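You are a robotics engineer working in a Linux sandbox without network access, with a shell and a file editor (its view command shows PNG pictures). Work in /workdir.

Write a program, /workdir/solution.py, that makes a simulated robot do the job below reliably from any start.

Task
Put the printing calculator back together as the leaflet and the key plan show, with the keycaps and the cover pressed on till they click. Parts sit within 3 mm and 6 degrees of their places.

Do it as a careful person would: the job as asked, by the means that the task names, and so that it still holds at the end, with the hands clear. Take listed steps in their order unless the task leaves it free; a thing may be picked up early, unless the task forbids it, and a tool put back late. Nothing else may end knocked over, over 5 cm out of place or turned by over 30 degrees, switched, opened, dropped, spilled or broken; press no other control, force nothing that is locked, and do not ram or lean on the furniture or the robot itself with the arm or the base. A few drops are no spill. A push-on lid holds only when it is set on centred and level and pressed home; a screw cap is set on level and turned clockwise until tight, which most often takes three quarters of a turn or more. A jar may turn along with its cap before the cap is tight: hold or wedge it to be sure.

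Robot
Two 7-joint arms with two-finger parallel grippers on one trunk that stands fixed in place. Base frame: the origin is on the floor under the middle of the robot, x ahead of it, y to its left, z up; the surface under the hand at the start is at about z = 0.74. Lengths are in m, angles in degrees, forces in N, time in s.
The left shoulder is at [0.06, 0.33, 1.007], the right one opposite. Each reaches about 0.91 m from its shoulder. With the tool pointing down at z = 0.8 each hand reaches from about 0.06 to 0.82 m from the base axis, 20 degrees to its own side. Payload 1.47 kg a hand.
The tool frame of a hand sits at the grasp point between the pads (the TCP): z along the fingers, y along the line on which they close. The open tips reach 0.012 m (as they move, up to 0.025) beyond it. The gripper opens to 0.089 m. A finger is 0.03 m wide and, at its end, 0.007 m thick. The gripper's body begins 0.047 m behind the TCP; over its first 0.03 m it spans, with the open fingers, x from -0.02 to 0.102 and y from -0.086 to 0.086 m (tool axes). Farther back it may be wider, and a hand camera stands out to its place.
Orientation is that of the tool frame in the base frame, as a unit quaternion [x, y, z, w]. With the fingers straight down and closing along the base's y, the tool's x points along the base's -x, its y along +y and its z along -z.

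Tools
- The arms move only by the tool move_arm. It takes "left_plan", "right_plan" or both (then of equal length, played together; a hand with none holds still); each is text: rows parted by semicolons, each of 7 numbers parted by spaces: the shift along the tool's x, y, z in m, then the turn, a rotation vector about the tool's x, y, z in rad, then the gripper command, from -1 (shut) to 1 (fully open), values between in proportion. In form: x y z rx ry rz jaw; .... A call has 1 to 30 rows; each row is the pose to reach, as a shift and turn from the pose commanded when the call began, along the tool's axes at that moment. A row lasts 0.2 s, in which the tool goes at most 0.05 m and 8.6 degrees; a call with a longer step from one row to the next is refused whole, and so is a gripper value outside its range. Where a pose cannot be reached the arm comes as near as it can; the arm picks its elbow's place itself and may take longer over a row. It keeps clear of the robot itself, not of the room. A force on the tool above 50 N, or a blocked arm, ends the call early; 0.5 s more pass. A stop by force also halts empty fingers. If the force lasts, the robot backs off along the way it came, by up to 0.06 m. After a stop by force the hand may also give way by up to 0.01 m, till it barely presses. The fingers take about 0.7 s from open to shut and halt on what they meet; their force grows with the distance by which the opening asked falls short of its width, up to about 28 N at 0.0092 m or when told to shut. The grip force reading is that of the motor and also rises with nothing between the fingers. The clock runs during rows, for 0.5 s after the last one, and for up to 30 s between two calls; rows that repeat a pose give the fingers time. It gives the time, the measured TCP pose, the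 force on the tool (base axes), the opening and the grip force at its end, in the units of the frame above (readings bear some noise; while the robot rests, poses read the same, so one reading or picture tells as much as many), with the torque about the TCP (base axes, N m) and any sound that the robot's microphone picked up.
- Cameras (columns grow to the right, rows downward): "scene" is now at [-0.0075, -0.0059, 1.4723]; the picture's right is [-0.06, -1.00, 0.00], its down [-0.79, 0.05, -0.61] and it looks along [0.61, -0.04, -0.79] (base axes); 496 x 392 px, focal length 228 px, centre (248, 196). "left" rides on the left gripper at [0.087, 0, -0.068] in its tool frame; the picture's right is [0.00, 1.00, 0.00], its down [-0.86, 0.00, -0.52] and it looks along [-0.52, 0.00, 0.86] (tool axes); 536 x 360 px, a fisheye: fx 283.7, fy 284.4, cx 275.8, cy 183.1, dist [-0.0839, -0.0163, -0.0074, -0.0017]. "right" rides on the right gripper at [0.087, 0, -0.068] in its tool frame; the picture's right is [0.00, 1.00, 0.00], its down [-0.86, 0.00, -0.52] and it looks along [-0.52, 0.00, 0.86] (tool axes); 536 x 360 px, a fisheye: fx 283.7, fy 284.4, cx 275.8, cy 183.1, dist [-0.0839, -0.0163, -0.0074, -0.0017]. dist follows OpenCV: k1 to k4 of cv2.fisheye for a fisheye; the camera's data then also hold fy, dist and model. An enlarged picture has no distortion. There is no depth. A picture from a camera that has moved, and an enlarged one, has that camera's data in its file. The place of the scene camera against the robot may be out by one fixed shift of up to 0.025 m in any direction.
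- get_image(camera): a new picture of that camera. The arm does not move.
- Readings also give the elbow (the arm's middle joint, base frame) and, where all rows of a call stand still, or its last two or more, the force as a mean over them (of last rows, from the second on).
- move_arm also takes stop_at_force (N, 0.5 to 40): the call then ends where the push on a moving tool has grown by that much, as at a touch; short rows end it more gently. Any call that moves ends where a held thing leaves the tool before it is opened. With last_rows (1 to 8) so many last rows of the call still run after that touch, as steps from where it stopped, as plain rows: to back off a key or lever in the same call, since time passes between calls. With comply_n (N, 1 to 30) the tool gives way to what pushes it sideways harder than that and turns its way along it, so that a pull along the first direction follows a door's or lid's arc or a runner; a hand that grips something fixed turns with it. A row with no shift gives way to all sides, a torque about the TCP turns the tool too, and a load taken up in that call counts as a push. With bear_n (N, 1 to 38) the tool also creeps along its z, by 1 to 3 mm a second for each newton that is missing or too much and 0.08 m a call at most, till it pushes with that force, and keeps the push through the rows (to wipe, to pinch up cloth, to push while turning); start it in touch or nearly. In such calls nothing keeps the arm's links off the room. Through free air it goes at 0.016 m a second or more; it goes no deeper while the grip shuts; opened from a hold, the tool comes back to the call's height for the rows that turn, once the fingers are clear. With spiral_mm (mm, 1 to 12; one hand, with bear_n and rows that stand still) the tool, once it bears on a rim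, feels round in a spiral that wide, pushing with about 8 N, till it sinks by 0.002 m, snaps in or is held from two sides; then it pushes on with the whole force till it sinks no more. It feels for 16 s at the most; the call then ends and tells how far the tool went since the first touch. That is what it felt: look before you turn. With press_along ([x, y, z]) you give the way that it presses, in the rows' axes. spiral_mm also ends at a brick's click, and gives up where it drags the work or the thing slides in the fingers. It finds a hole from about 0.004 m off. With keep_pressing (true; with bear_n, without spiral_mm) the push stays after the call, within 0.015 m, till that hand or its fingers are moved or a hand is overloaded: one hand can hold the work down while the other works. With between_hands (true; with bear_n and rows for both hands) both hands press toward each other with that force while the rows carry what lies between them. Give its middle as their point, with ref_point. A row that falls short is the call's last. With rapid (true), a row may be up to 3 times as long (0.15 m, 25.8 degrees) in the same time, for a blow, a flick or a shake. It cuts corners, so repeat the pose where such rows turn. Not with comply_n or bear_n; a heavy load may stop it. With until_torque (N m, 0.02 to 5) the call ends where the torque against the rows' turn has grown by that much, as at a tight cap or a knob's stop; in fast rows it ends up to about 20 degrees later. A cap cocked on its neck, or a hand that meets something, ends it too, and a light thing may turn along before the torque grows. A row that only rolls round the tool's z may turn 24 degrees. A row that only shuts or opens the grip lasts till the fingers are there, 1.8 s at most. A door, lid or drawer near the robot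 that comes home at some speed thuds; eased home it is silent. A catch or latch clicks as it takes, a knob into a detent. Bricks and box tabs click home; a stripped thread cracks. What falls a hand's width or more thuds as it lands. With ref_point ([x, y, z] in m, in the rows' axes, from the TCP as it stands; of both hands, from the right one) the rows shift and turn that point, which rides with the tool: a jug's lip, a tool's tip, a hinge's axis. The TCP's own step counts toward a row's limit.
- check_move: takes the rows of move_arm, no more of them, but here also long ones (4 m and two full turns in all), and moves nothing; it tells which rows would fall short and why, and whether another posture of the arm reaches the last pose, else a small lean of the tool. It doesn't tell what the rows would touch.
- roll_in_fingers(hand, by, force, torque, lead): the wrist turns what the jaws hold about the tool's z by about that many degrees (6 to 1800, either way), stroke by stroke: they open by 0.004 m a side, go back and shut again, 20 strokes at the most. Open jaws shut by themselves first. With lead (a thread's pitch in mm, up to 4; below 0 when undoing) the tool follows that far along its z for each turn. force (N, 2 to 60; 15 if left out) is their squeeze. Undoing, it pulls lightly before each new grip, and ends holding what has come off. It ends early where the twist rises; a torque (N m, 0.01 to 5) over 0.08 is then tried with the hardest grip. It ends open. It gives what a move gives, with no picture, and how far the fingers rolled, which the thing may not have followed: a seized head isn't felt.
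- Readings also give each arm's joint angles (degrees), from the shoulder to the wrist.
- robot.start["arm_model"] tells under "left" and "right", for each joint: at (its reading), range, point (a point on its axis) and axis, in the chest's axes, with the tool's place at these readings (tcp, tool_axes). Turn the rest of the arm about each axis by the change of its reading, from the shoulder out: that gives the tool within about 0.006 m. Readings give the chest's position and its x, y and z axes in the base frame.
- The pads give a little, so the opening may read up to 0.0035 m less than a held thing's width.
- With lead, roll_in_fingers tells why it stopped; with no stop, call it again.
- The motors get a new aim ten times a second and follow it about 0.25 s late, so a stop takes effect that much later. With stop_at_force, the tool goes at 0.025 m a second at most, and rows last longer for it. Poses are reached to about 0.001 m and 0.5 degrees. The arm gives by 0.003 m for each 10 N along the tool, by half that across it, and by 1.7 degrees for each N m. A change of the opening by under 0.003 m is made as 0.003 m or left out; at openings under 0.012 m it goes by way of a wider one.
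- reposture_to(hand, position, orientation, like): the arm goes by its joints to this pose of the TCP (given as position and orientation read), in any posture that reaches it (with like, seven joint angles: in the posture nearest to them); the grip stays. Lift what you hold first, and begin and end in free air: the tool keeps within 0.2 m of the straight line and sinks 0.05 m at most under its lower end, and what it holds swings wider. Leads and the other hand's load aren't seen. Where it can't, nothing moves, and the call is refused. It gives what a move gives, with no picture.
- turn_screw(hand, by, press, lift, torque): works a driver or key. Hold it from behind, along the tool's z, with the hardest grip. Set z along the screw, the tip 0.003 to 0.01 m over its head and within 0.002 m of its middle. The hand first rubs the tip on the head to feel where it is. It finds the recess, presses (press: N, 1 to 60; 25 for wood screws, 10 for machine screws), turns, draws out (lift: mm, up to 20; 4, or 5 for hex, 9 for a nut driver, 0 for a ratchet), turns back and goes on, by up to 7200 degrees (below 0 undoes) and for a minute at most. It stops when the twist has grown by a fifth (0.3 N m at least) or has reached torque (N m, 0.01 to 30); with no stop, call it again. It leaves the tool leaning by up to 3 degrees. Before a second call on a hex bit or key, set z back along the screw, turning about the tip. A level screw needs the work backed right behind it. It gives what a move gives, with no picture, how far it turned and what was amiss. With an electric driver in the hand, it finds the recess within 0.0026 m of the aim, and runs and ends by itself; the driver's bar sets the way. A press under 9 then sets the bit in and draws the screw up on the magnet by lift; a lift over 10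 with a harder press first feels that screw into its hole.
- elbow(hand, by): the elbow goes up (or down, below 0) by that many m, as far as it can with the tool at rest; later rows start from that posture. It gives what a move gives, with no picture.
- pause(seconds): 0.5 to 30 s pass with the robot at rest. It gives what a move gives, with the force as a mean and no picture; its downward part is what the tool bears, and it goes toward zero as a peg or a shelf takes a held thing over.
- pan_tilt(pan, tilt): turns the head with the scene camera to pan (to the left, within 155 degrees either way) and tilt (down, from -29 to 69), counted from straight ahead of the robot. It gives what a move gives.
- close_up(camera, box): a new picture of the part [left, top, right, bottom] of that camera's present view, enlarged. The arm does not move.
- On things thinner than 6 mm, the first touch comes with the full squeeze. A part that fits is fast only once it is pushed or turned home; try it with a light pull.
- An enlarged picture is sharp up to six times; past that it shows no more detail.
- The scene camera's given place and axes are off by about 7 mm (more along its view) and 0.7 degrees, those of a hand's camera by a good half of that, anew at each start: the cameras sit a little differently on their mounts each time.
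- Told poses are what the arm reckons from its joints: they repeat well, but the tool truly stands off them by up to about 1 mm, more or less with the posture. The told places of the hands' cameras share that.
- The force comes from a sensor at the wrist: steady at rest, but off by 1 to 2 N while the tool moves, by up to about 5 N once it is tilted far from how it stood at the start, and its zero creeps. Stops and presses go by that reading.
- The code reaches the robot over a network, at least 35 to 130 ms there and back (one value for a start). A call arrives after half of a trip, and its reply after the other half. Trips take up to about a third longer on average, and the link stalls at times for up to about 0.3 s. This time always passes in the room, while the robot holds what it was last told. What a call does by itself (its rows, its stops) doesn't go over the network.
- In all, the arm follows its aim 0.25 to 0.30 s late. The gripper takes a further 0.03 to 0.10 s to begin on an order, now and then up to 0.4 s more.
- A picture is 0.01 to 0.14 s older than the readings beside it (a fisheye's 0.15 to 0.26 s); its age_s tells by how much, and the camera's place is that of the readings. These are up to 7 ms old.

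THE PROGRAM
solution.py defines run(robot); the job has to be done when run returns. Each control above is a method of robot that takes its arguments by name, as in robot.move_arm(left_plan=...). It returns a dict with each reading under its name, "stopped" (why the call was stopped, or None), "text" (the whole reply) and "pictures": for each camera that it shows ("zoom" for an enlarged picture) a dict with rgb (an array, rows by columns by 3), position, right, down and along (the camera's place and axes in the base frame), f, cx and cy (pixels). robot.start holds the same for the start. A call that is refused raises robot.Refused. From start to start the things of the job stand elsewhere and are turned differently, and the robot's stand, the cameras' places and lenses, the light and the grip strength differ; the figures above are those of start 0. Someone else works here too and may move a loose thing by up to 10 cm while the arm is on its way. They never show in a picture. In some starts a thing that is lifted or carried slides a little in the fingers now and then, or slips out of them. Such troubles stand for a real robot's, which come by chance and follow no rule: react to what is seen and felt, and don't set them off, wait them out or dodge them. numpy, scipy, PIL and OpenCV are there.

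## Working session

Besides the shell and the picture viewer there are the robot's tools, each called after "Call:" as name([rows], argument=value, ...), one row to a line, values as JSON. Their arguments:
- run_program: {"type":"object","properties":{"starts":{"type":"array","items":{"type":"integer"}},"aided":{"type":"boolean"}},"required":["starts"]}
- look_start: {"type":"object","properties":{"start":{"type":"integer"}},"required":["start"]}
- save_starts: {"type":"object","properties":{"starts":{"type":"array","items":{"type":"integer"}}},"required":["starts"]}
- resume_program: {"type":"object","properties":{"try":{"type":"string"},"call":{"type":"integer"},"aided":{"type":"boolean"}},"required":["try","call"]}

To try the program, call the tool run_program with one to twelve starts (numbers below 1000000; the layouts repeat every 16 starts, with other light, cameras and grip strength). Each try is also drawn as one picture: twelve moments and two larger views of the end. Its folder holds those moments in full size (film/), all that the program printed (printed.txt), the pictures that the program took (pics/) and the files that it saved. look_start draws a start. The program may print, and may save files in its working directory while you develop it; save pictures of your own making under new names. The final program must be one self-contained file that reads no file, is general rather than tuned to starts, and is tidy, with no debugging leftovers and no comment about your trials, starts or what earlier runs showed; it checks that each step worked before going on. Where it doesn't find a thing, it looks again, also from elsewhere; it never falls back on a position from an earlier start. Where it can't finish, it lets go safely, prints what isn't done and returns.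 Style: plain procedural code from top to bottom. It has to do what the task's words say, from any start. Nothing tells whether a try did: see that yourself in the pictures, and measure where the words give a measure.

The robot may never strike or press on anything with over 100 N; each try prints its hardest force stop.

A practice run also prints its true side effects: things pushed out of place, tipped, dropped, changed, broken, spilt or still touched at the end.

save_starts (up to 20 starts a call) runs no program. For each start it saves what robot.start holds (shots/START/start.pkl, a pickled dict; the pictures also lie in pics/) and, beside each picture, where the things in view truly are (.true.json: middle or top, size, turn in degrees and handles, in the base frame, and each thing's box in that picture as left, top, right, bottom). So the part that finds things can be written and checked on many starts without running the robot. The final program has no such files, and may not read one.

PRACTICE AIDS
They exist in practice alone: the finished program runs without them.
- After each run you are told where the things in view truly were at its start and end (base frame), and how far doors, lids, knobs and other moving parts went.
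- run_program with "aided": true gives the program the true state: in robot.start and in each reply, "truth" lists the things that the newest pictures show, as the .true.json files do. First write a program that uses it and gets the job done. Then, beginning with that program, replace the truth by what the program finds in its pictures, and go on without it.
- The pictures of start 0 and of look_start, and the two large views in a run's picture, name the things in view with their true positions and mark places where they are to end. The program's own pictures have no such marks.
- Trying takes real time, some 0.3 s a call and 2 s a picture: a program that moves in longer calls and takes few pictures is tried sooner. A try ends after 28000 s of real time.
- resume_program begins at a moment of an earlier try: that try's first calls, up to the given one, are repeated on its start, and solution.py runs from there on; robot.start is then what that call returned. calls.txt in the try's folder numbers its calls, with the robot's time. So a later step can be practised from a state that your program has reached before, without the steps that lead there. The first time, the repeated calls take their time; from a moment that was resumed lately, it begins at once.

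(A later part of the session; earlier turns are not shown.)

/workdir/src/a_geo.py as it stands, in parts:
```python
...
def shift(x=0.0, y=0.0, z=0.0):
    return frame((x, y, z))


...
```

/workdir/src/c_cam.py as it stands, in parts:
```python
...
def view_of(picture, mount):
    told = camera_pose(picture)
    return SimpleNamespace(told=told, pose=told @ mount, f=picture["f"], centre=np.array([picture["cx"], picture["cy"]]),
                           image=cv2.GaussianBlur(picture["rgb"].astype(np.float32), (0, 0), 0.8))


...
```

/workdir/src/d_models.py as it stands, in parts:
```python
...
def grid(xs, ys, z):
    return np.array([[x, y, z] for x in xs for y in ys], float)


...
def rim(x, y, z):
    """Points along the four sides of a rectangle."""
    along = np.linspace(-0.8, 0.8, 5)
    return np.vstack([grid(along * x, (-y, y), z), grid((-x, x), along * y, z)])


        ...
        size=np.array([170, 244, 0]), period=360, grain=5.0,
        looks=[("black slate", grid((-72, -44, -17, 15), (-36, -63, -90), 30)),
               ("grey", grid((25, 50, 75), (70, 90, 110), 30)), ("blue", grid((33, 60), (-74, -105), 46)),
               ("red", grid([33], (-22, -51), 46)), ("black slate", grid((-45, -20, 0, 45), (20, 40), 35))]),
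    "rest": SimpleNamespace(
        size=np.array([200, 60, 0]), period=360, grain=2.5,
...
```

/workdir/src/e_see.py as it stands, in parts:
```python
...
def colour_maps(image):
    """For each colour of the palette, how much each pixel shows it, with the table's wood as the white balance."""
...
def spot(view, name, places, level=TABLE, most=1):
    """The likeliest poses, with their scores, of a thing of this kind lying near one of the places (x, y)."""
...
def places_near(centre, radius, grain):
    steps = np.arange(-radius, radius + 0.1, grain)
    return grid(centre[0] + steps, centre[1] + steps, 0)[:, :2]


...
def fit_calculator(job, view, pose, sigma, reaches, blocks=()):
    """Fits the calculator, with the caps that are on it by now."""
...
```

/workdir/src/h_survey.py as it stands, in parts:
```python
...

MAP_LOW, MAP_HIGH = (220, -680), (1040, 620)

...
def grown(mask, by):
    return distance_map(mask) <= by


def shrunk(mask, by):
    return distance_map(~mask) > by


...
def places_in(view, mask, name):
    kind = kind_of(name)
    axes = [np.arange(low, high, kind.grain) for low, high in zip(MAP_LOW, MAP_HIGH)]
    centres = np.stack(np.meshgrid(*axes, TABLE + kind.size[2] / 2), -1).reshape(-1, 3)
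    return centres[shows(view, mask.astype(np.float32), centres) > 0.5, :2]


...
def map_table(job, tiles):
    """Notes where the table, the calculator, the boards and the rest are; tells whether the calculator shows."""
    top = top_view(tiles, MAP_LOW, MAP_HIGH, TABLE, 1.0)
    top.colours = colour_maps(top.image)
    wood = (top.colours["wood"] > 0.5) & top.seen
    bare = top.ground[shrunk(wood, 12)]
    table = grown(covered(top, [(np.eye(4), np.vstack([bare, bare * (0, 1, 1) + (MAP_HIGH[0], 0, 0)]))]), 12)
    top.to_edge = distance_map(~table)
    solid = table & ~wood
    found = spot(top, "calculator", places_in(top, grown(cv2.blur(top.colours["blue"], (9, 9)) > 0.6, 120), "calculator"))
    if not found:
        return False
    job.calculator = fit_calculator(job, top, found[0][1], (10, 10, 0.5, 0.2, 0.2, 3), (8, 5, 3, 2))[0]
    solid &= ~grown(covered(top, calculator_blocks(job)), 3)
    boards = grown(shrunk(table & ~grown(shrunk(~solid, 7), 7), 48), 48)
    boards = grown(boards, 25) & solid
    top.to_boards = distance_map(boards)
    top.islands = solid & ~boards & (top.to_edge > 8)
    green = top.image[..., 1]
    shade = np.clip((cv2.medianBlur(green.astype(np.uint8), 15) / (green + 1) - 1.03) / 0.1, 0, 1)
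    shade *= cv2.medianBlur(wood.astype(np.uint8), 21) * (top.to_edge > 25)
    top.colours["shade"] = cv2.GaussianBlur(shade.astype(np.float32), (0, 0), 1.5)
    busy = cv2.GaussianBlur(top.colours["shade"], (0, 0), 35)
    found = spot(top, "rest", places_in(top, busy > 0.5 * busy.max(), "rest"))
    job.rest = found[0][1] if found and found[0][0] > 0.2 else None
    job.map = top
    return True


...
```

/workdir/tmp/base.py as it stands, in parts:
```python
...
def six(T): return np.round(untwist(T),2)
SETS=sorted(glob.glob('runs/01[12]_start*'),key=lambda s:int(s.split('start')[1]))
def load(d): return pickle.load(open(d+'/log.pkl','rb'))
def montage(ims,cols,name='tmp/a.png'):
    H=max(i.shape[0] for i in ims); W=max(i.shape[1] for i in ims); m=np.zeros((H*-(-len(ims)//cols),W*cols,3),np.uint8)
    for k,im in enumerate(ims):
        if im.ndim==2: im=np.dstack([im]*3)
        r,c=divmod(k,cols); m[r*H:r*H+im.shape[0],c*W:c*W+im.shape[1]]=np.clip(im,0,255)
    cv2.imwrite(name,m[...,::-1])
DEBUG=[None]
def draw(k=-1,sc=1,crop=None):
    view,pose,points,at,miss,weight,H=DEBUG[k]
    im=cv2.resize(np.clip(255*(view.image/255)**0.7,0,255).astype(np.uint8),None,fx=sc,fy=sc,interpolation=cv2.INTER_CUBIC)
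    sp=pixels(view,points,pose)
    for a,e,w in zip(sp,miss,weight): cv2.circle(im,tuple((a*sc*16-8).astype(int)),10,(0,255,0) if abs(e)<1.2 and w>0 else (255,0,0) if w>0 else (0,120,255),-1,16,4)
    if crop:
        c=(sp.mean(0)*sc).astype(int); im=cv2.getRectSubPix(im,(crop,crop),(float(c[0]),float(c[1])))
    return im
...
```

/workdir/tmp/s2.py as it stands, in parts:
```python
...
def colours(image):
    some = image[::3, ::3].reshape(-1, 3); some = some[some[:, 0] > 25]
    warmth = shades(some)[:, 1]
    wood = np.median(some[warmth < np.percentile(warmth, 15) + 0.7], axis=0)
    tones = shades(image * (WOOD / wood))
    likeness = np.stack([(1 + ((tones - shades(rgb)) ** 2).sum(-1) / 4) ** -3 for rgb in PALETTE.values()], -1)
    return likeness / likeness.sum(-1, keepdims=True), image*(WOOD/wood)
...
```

View /workdir/tmp/a.png

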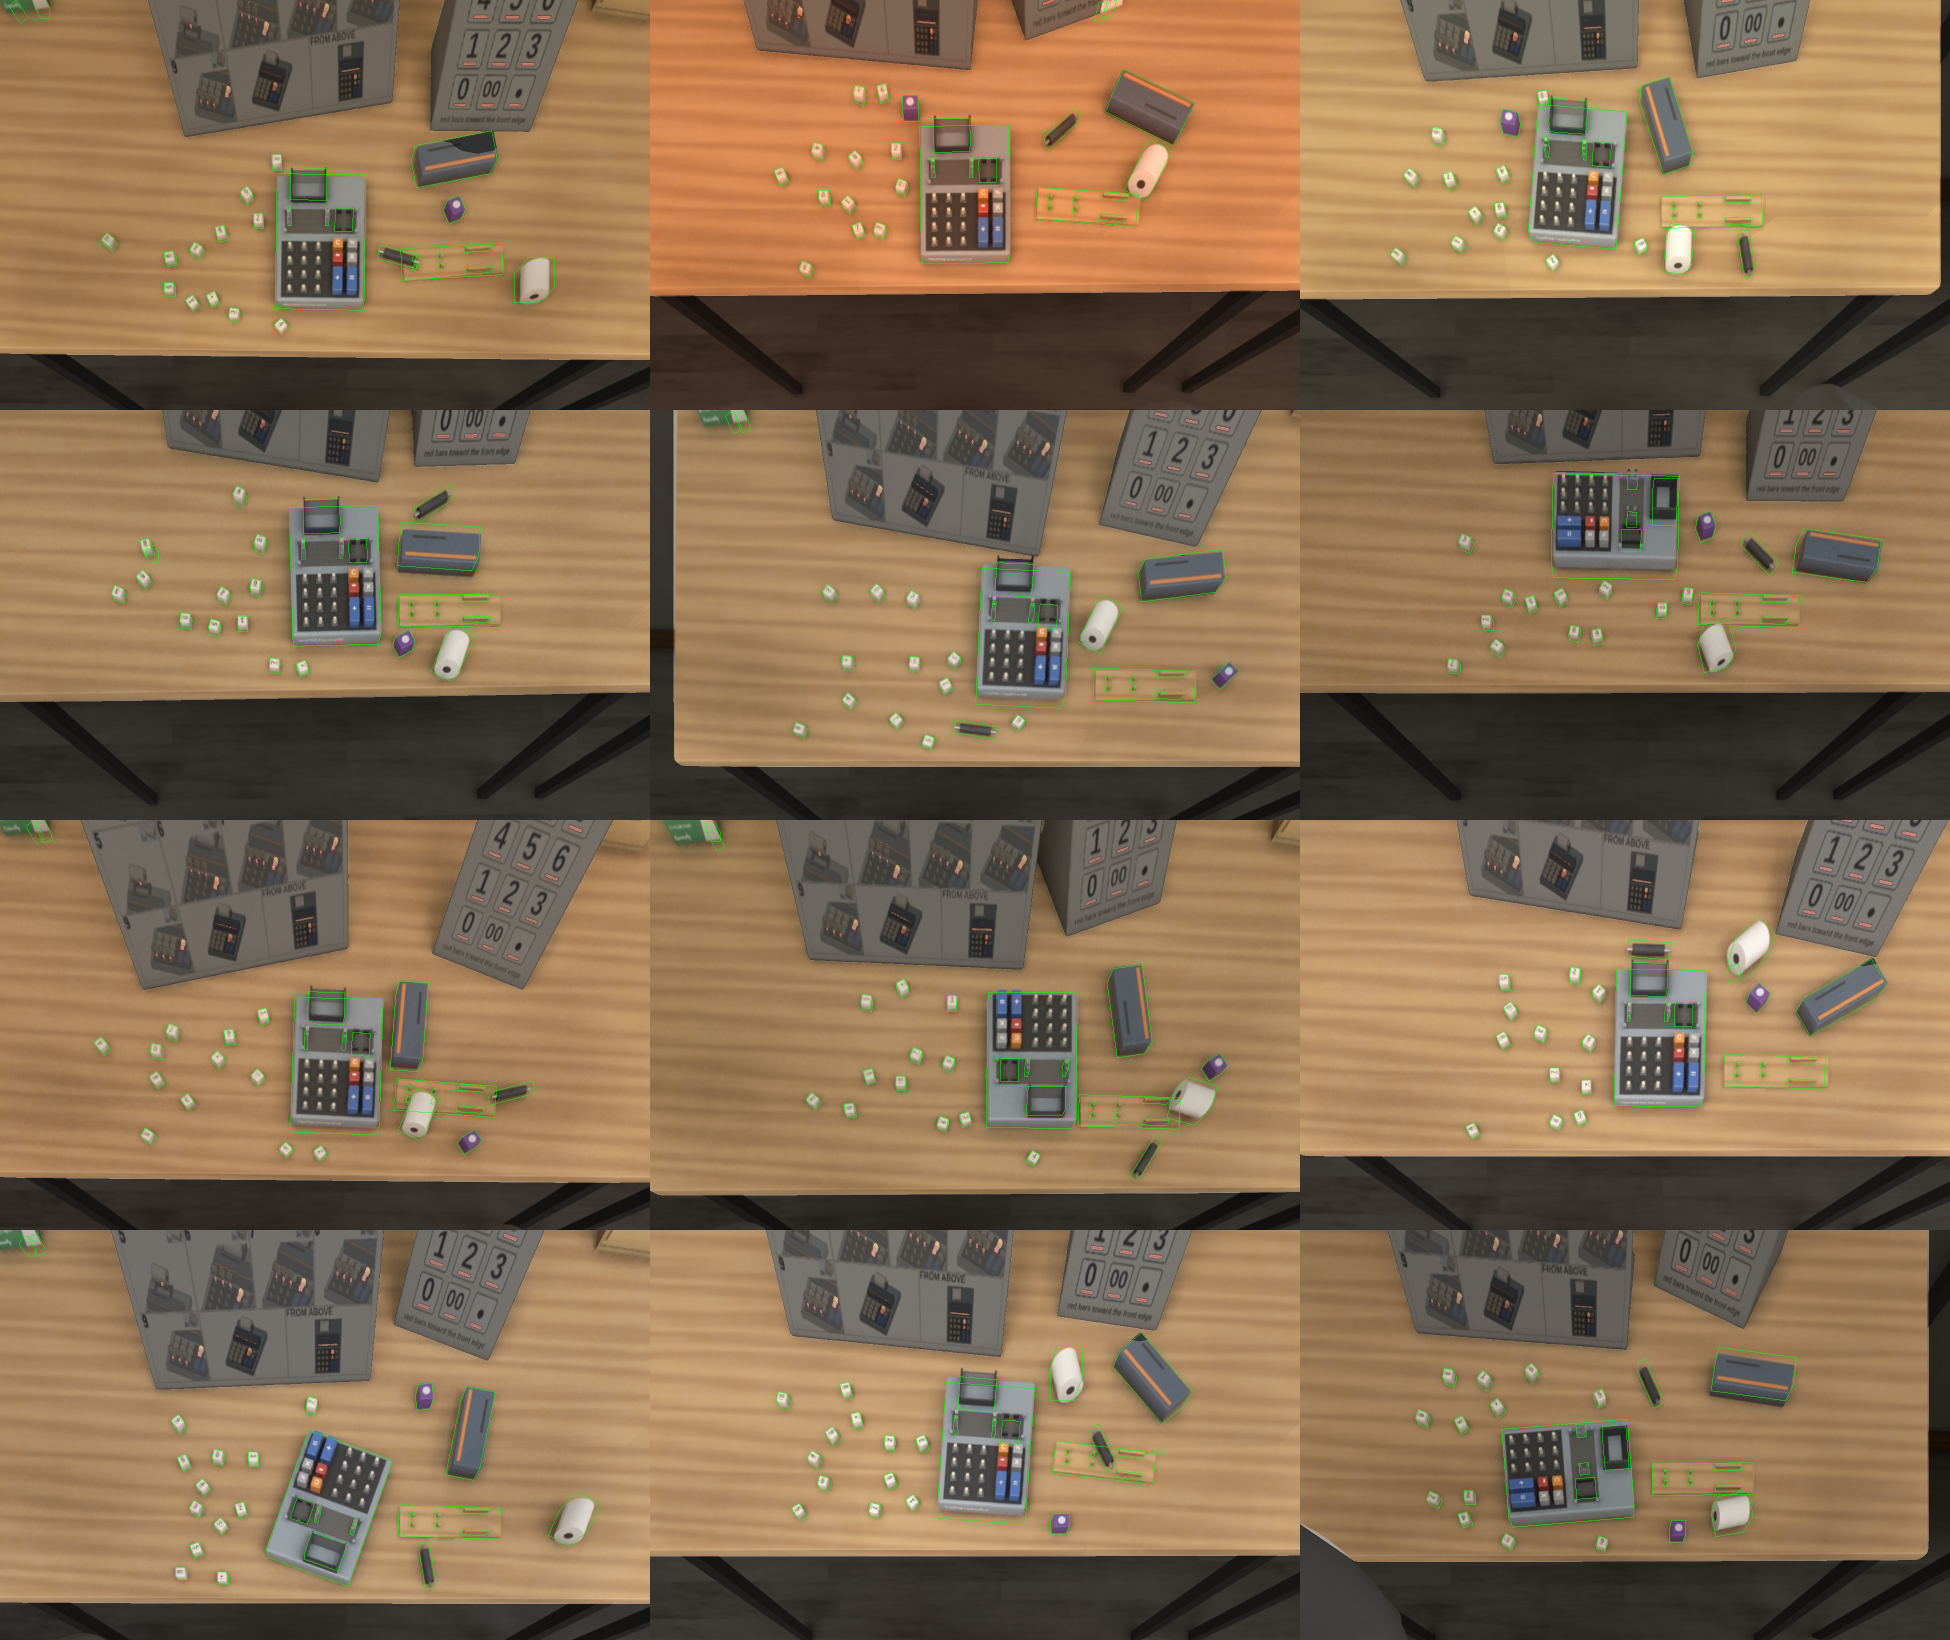

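```bash
cd /workdir; cat > tmp/u6.py <<'E'
exec(open('/workdir/tmp/base.py').read())
ims=[]
for d in SETS:
    n=int(d.split('start')[1])
    if n not in (5,6,10,14): continue
    L=load(d); tiles=[view_of(x,np.eye(4)) for t,x in L if t=='tile']
    job=SimpleNamespace(fitted=[],loose={},calculator=np.eye(4),rest=None,map=None); del DEBUG[1:]
    map_table(job,tiles); ims.append(draw(-1,2,660))
    x=[x for t,x in L if t=='hand' and 'calc' in x[0]['name']][0]
    v=view_of(x[2],np.eye(4)); v.colours=colour_maps(v.image)
    s,T=spot(v,'calculator',places_near(np.array(x[0]['centre'])*1000,60,5))[0]
    T2,q=fit_calculator(job,v,T,(10,10,10,1,1,3),(8,5,3,1.5,0.8,0.5)); print(n,s,q,six(T),six(T2),x[0]['centre'],x[0]['yaw'])
    ims.append(draw(-1,1.25))
montage(ims[::2]+ims[1::2],4)
E
timeout 300 python tmp/u6.py
```

```text
5 0.6151431589359658 0.8807588075880759 [ 585.   -103.    740.     -0.     -0.    -90.99] [584.51 -98.01 742.7   -0.04   0.08 -92.31] [0.585, -0.103, 0.765] -92.0
6 0.7420127760904018 0.9492753623188406 [802.   -32.   740.     0.     0.   178.22] [807.41 -30.45 741.39  -0.28  -0.21 178.52] [0.807, -0.027, 0.765] 179.0
10 0.48906200831808716 0.9387096774193548 [ 525.   -146.    740.      0.      0.     90.79] [ 526.54 -149.89  734.23    0.19    0.25   89.41] [0.53, -0.151, 0.765] 89.0
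14 0.564426808220109 0.8731343283582089 [586.   -68.   740.    -0.    -0.   -94.35] [583.78 -59.47 749.61  -0.13  -0.01 -94.51] [0.581, -0.058, 0.765] -94.0
```

View /workdir/tmp/a.png

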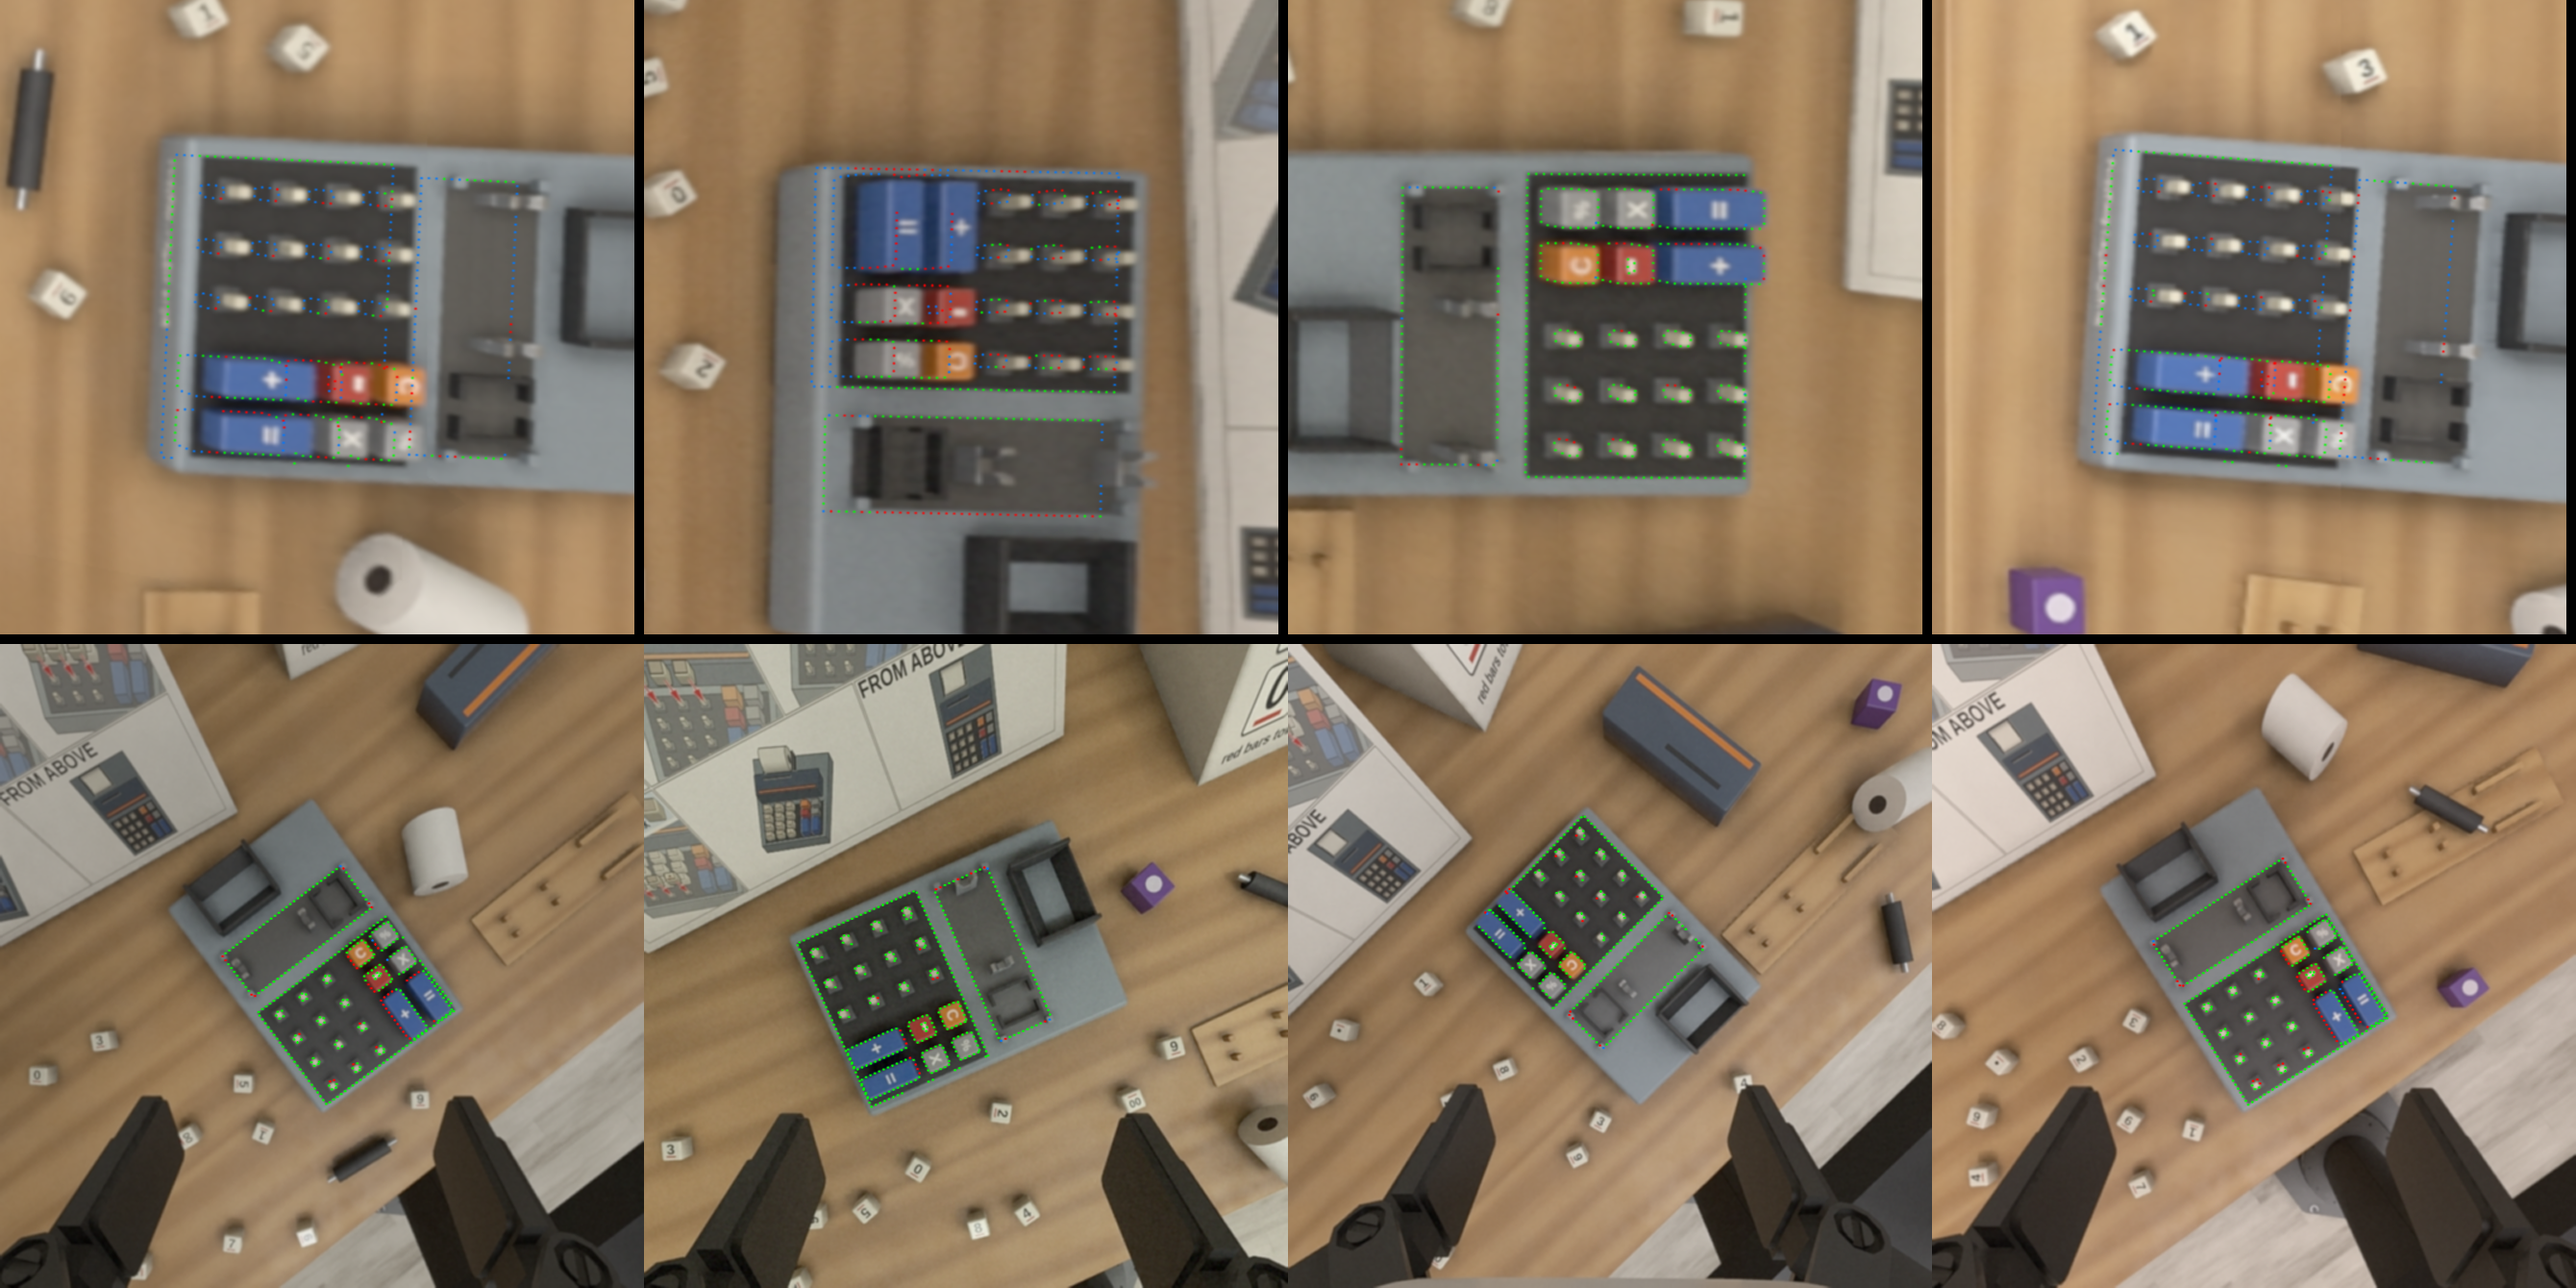

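```bash
cd /workdir; python - <<'E'
m=open('src/d_models.py').read()
a=m.index('        looks=[("black slate", grid((-72'); b=m.index('    "rest": Simple')
m=m[:a]+'''        looks=[("black slate", grid((-72, -44, -17, 15), (-36, -63, -90), 36)),
               ("grey", grid((25, 50, 75), (70, 90, 110), 30)), ("blue", grid((33, 60), (-72, -90, -108), 39)),
               ("red", grid([33], (-22, -49), 39)), ("wood", rim(97, 133, 15))]),
'''+m[b:]
open('src/d_models.py','w').write(m)
s=open('src/h_survey.py').read()
old=s[s.index('    found = spot(top, "calculator"'):s.index('    solid &= ~grown(covered')]
new='''    pose = find_calculator(job, top, places_in(top, grown(cv2.blur(top.colours["blue"], (9, 9)) > 0.6, 120), "calculator"))
    if pose is None:
        return False
    job.calculator = pose
'''
s=s.replace(old,new)
old=s[s.index('    boards = grown(shrunk(table'):s.index('    top.to_boards')]
new='''    core = grown(shrunk(table & ~grown(shrunk(~solid, 7), 7), 48), 48)
    boards = shrunk(core, 25) | grown(core, 25) & solid & (top.colours["slate"] < 0.3)
'''
s=s.replace(old,new)
s=s.replace("top.islands = solid & ~boards & (top.to_edge > 8)","top.islands = solid & ~boards & (top.to_edge > 8) & (top.ground[..., 0] < FARTHEST)")
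s=s.replace("MAP_LOW, MAP_HIGH = (220, -680), (1040, 620)","MAP_LOW, MAP_HIGH, FARTHEST = (220, -680), (1040, 620), 950")
open('src/h_survey.py','w').write(s)
E
cat >> src/e_see.py <<'E'
def find_calculator(job, view, places):
    """The calculator's pose, if the view shows it standing near one of the places."""
    for _, guess in spot(view, "calculator", places):
        fits = [fit_calculator(job, view, guess @ shift(*start), (10, 10, 10, 0.7, 0.7, 3), (7, 4, 2))
                for start in ((0, 0), (8, 0), (-8, 0), (0, 8), (0, -8))]
        pose = max(fits, key=lambda result: result[1])[0]
        pose, share = fit_calculator(job, view, pose, (10, 10, 10, 0.7, 0.7, 3), (2, 1, 0.6))
        if DEBUG: DEBUG.append(("calc", six(inv(guess) @ pose), [round(float(f[1]), 2) for f in fits], share))  # DBG
        if share > 0.6:
            return pose
    return None


E
cat > tmp/u6.py <<'E'
exec(open('/workdir/tmp/base.py').read())
for d in SETS:
    L=load(d); tiles=[view_of(x,np.eye(4)) for t,x in L if t=='tile']
    job=SimpleNamespace(fitted=[],loose={},calculator=np.eye(4),rest=None,map=None); del DEBUG[1:]; t0=time.time()
    map_table(job,tiles); print(d,DEBUG[-1],six(job.calculator),round(time.time()-t0,1))
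    for x in [x for t,x in L if t=='hand' and 'calc' in x[0]['name']]:
        v=view_of(x[2],np.eye(4)); v.colours=colour_maps(v.image); t0=time.time()
        T=find_calculator(job,v,places_near(np.array(x[0]['centre'])*1000,60,5)); print('   ',DEBUG[-1],x[0]['centre'],round(time.time()-t0,1))
E
timeout 400 python tmp/u6.py
```

```text
runs/012_start0 ('calc', array([-4.64, -0.07, -3.78, -0.51, -0.15,  0.29]), [0.95, 0.38, 0.97, 0.51, 0.95], np.float64(0.9783080260303688)) [545.01 -20.36 736.22  -0.51   0.29 -90.7 ] 3.3
    ('calc', array([-6.78, -2.36, -3.65,  0.13, -0.04,  0.84]), [0.9, 0.51, 0.94, 0.27, 0.88], np.float64(0.8632911392405064)) [0.545, 0.0, 0.765] 0.7
    ('calc', array([-5.47,  0.73, -4.54,  0.06,  0.06,  0.98]), [0.91, 0.54, 0.92, 0.93, 0.36], np.float64(0.9183673469387755)) [0.545, 0.0, 0.765] 0.7
runs/011_start2 ('calc', array([ 0.44, -3.74, 10.72,  0.43, -0.64,  1.02]), [0.93, 0.92, 0.92, 0.92, 0.44], np.float64(0.9830148619957537)) [626.25 -10.38 750.72  -0.17  -0.83 -89.96] 3.0
    ('calc', array([-4.81, -3.08, -9.43,  0.16, -0.06,  0.35]), [0.91, 0.56, 0.96, 0.26, 0.87], np.float64(0.8545918367346939)) [0.602, -0.012, 0.765] 0.7
    ('calc', array([-1.75,  7.49,  4.7 , -0.06, -0.01, -2.  ]), [0.88, 0.48, 0.89, 0.89, 0.35], np.float64(0.8883495145631068)) [0.602, -0.012, 0.765] 0.7
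runs/012_start3 ('calc', array([-1.87,  1.5 ,  4.09,  0.06, -0.49, -0.29]), [0.91, 0.34, 0.92, 0.93, 0.44], np.float64(0.967948717948718)) [666.64  61.75 744.09  -0.36  -0.42 -94.64] 3.0
    ('calc', array([  3.18,   3.07, -15.49,   0.15,  -0.07,  -4.06]), [0.82, 0.38, 0.3, 0.86, 0.3], np.float64(0.8592233009708737)) [0.647, 0.063, 0.765] 0.7
    ('calc', array([-5.61,  2.65,  1.17, -0.18,  0.15,  0.1 ]), [0.9, 0.55, 0.91, 0.91, 0.4], np.float64(0.9107142857142857)) [0.647, 0.063, 0.765] 0.7
runs/012_start4 ('calc', array([-1.82,  2.34,  4.43,  0.13, -0.04, -0.92]), [0.9, 0.4, 0.9, 0.92, 0.42], np.float64(0.9476987447698745)) [687.26 -48.08 744.43   0.07  -0.13 -88.54] 3.1
    ('calc', array([ 1.84,  4.69,  2.18, -0.14, -0.39,  1.32]), [0.84, 0.84, 0.48, 0.84, 0.39], np.float64(0.8398058252427184)) [0.697, -0.073, 0.765] 0.8
    ('calc', array([-3.8 , -0.52, -9.45, -0.06, -0.01, -1.98]), [0.95, 0.57, 0.95, 0.91, 0.92], np.float64(0.9074074074074074)) [0.697, -0.073, 0.765] 0.7
runs/012_start5 ('calc', array([-1.67, 10.62, -4.41, -0.47, -0.43, -1.68]), [0.86, 0.11, 0.9, 0.94, 0.36], np.float64(0.9438444924406048)) [ 585.64 -123.51  735.59   -0.71    0.04  -92.67] 2.9
    ('calc', array([-5.08,  4.45,  2.69, -0.05,  0.05, -1.32]), [0.88, 0.51, 0.84, 0.88, 0.3], np.float64(0.8497409326424871)) [0.585, -0.103, 0.765] 0.7
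    ('calc', array([ -2.51,   2.04, -10.28,   0.13,  -0.23,  -1.46]), [0.89, 0.53, 0.93, 0.9, 0.36], np.float64(0.900709219858156)) [0.585, -0.103, 0.765] 0.7
runs/011_start6 ('calc', array([-24.96,   2.6 , -19.28,   0.02,  -0.58,  -2.89]), [0.51, 0.47, 0.96, 0.46, 0.18], np.float64(0.9389312977099237)) [820.02 -11.91 720.72   0.91   0.05 178.69] 2.9
    ('calc', array([-5.41, -1.71,  1.21, -0.17,  0.24,  0.29]), [0.95, 0.48, 0.95, 0.33, 0.95], np.float64(0.9460093896713615)) [0.807, -0.027, 0.765] 0.7
    ('calc', array([-6.48,  2.49,  8.71,  0.37,  0.17,  0.24]), [0.9, 0.45, 0.92, 0.91, 0.38], np.float64(0.9116379310344828)) [0.807, -0.027, 0.765] 0.7
runs/012_start8 ('calc', array([ 3.57, 15.35, -8.38, -0.85,  0.76, -4.8 ]), [0.4, 0.15, 0.24, 0.93, 0.44], np.float64(0.9604395604395605)) [550.48 -52.93 731.62  -0.1    1.27 -92.42] 3.4
    ('calc', array([-4.79,  3.74, -2.46, -0.31, -0.18, -1.15]), [0.9, 0.52, 0.85, 0.9, 0.26], np.float64(0.8670076726342711)) [0.556, -0.075, 0.765] 0.7
    ('calc', array([-4.83,  2.47,  1.45, -0.19, -0.01, -1.35]), [0.92, 0.52, 0.91, 0.93, 0.37], np.float64(0.919431279620853)) [0.556, -0.075, 0.765] 0.7
runs/012_start10 ('calc', array([-2.97,  9.74,  4.61,  0.24, -0.39, -0.94]), [0.87, 0.33, 0.89, 0.89, 0.37], np.float64(0.9193205944798302)) [ 540.3  -138.1   744.61    0.49   -0.12   89.85] 2.8
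    ('calc', array([-3.85,  3.5 , -5.92,  0.21,  0.05, -1.39]), [0.91, 0.5, 0.91, 0.95, 0.43], np.float64(0.918848167539267)) [0.53, -0.151, 0.765] 0.7
    ('calc', array([-6.21,  3.69, -0.25,  0.39, -0.41, -1.48]), [0.43, 0.39, 0.93, 0.94, 0.16], np.float64(0.9297872340425531)) [0.53, -0.151, 0.765] 0.7
runs/012_start12 ('calc', array([ -9.12, -13.72,  15.51,  -0.03,  -0.88,  -0.27]), [0.89, 0.37, 0.89, 0.31, 0.91], np.float64(0.940677966101695)) [576.44 -95.64 755.51  -0.72  -0.67 -91.26] 3.2
    ('calc', array([-8.38,  0.05,  2.59, -0.01, -0.04,  0.45]), [0.91, 0.49, 0.86, 0.22, 0.36], np.float64(0.8636363636363636)) [0.593, -0.074, 0.765] 0.7
    ('calc', array([ 5.84, -1.86,  3.76,  0.04,  0.02,  0.14]), [0.9, 0.9, 0.52, 0.41, 0.9], np.float64(0.9053117782909931)) [0.593, -0.074, 0.765] 0.7
runs/012_start13 ('calc', array([-8.51,  7.64,  7.04,  0.02, -0.36, -0.3 ]), [0.92, 0.36, 0.94, 0.91, 0.34], np.float64(0.9554140127388535)) [464.97 -35.49 747.04   0.24  -0.3   70.32] 2.8
    ('calc', array([-7.34, -2.45, -4.11,  0.11, -0.05, -0.45]), [0.91, 0.55, 0.92, 0.38, 0.87], np.float64(0.8943298969072165)) [0.455, -0.059, 0.765] 0.7
    ('calc', array([-5.04,  6.56, -4.98,  0.12, -0.47, -0.26]), [0.65, 0.25, 0.93, 0.95, 0.32], np.float64(0.9255583126550868)) [0.455, -0.059, 0.765] 0.7
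runs/012_start14 ('calc', array([-4.63,  8.48, -1.44,  0.01, -0.17,  0.14]), [0.54, 0.14, 0.54, 0.97, 0.44], np.float64(0.9870410367170627)) [593.8  -51.02 738.56  -0.13  -0.14 -94.21] 3.3
    ('calc', array([ 1.24,  2.88,  9.68, -0.07, -0.08, -0.16]), [0.85, 0.85, 0.44, 0.85, 0.31], np.float64(0.8540145985401459)) [0.581, -0.058, 0.765] 0.7
    ('calc', array([-5.63, -2.28, -9.55, -0.01, -0.05,  0.48]), [0.95, 0.63, 0.94, 0.37, 0.91], np.float64(0.9113300492610837)) [0.581, -0.058, 0.765] 0.7
runs/012_start15 ('calc', array([-0.9 ,  0.46, -0.74,  0.29, -0.1 , -0.46]), [0.96, 0.61, 0.62, 0.94, 0.33], np.float64(0.9648033126293996)) [ 540.94   79.62  739.26   -0.14   -0.45 -175.52] 2.8
    ('calc', array([ 6.93,  6.26,  0.03,  0.33,  0.05, -0.71]), [0.95, 0.96, 0.41, 0.95, 0.35], np.float64(0.9459459459459459)) [0.54, 0.064, 0.765] 0.7
    ('calc', array([ 7.12, -2.03, -0.3 ,  0.41,  0.36, -0.53]), [0.9, 0.9, 0.45, 0.15, 0.92], np.float64(0.905852417302799)) [0.54, 0.064, 0.765] 0.7
```

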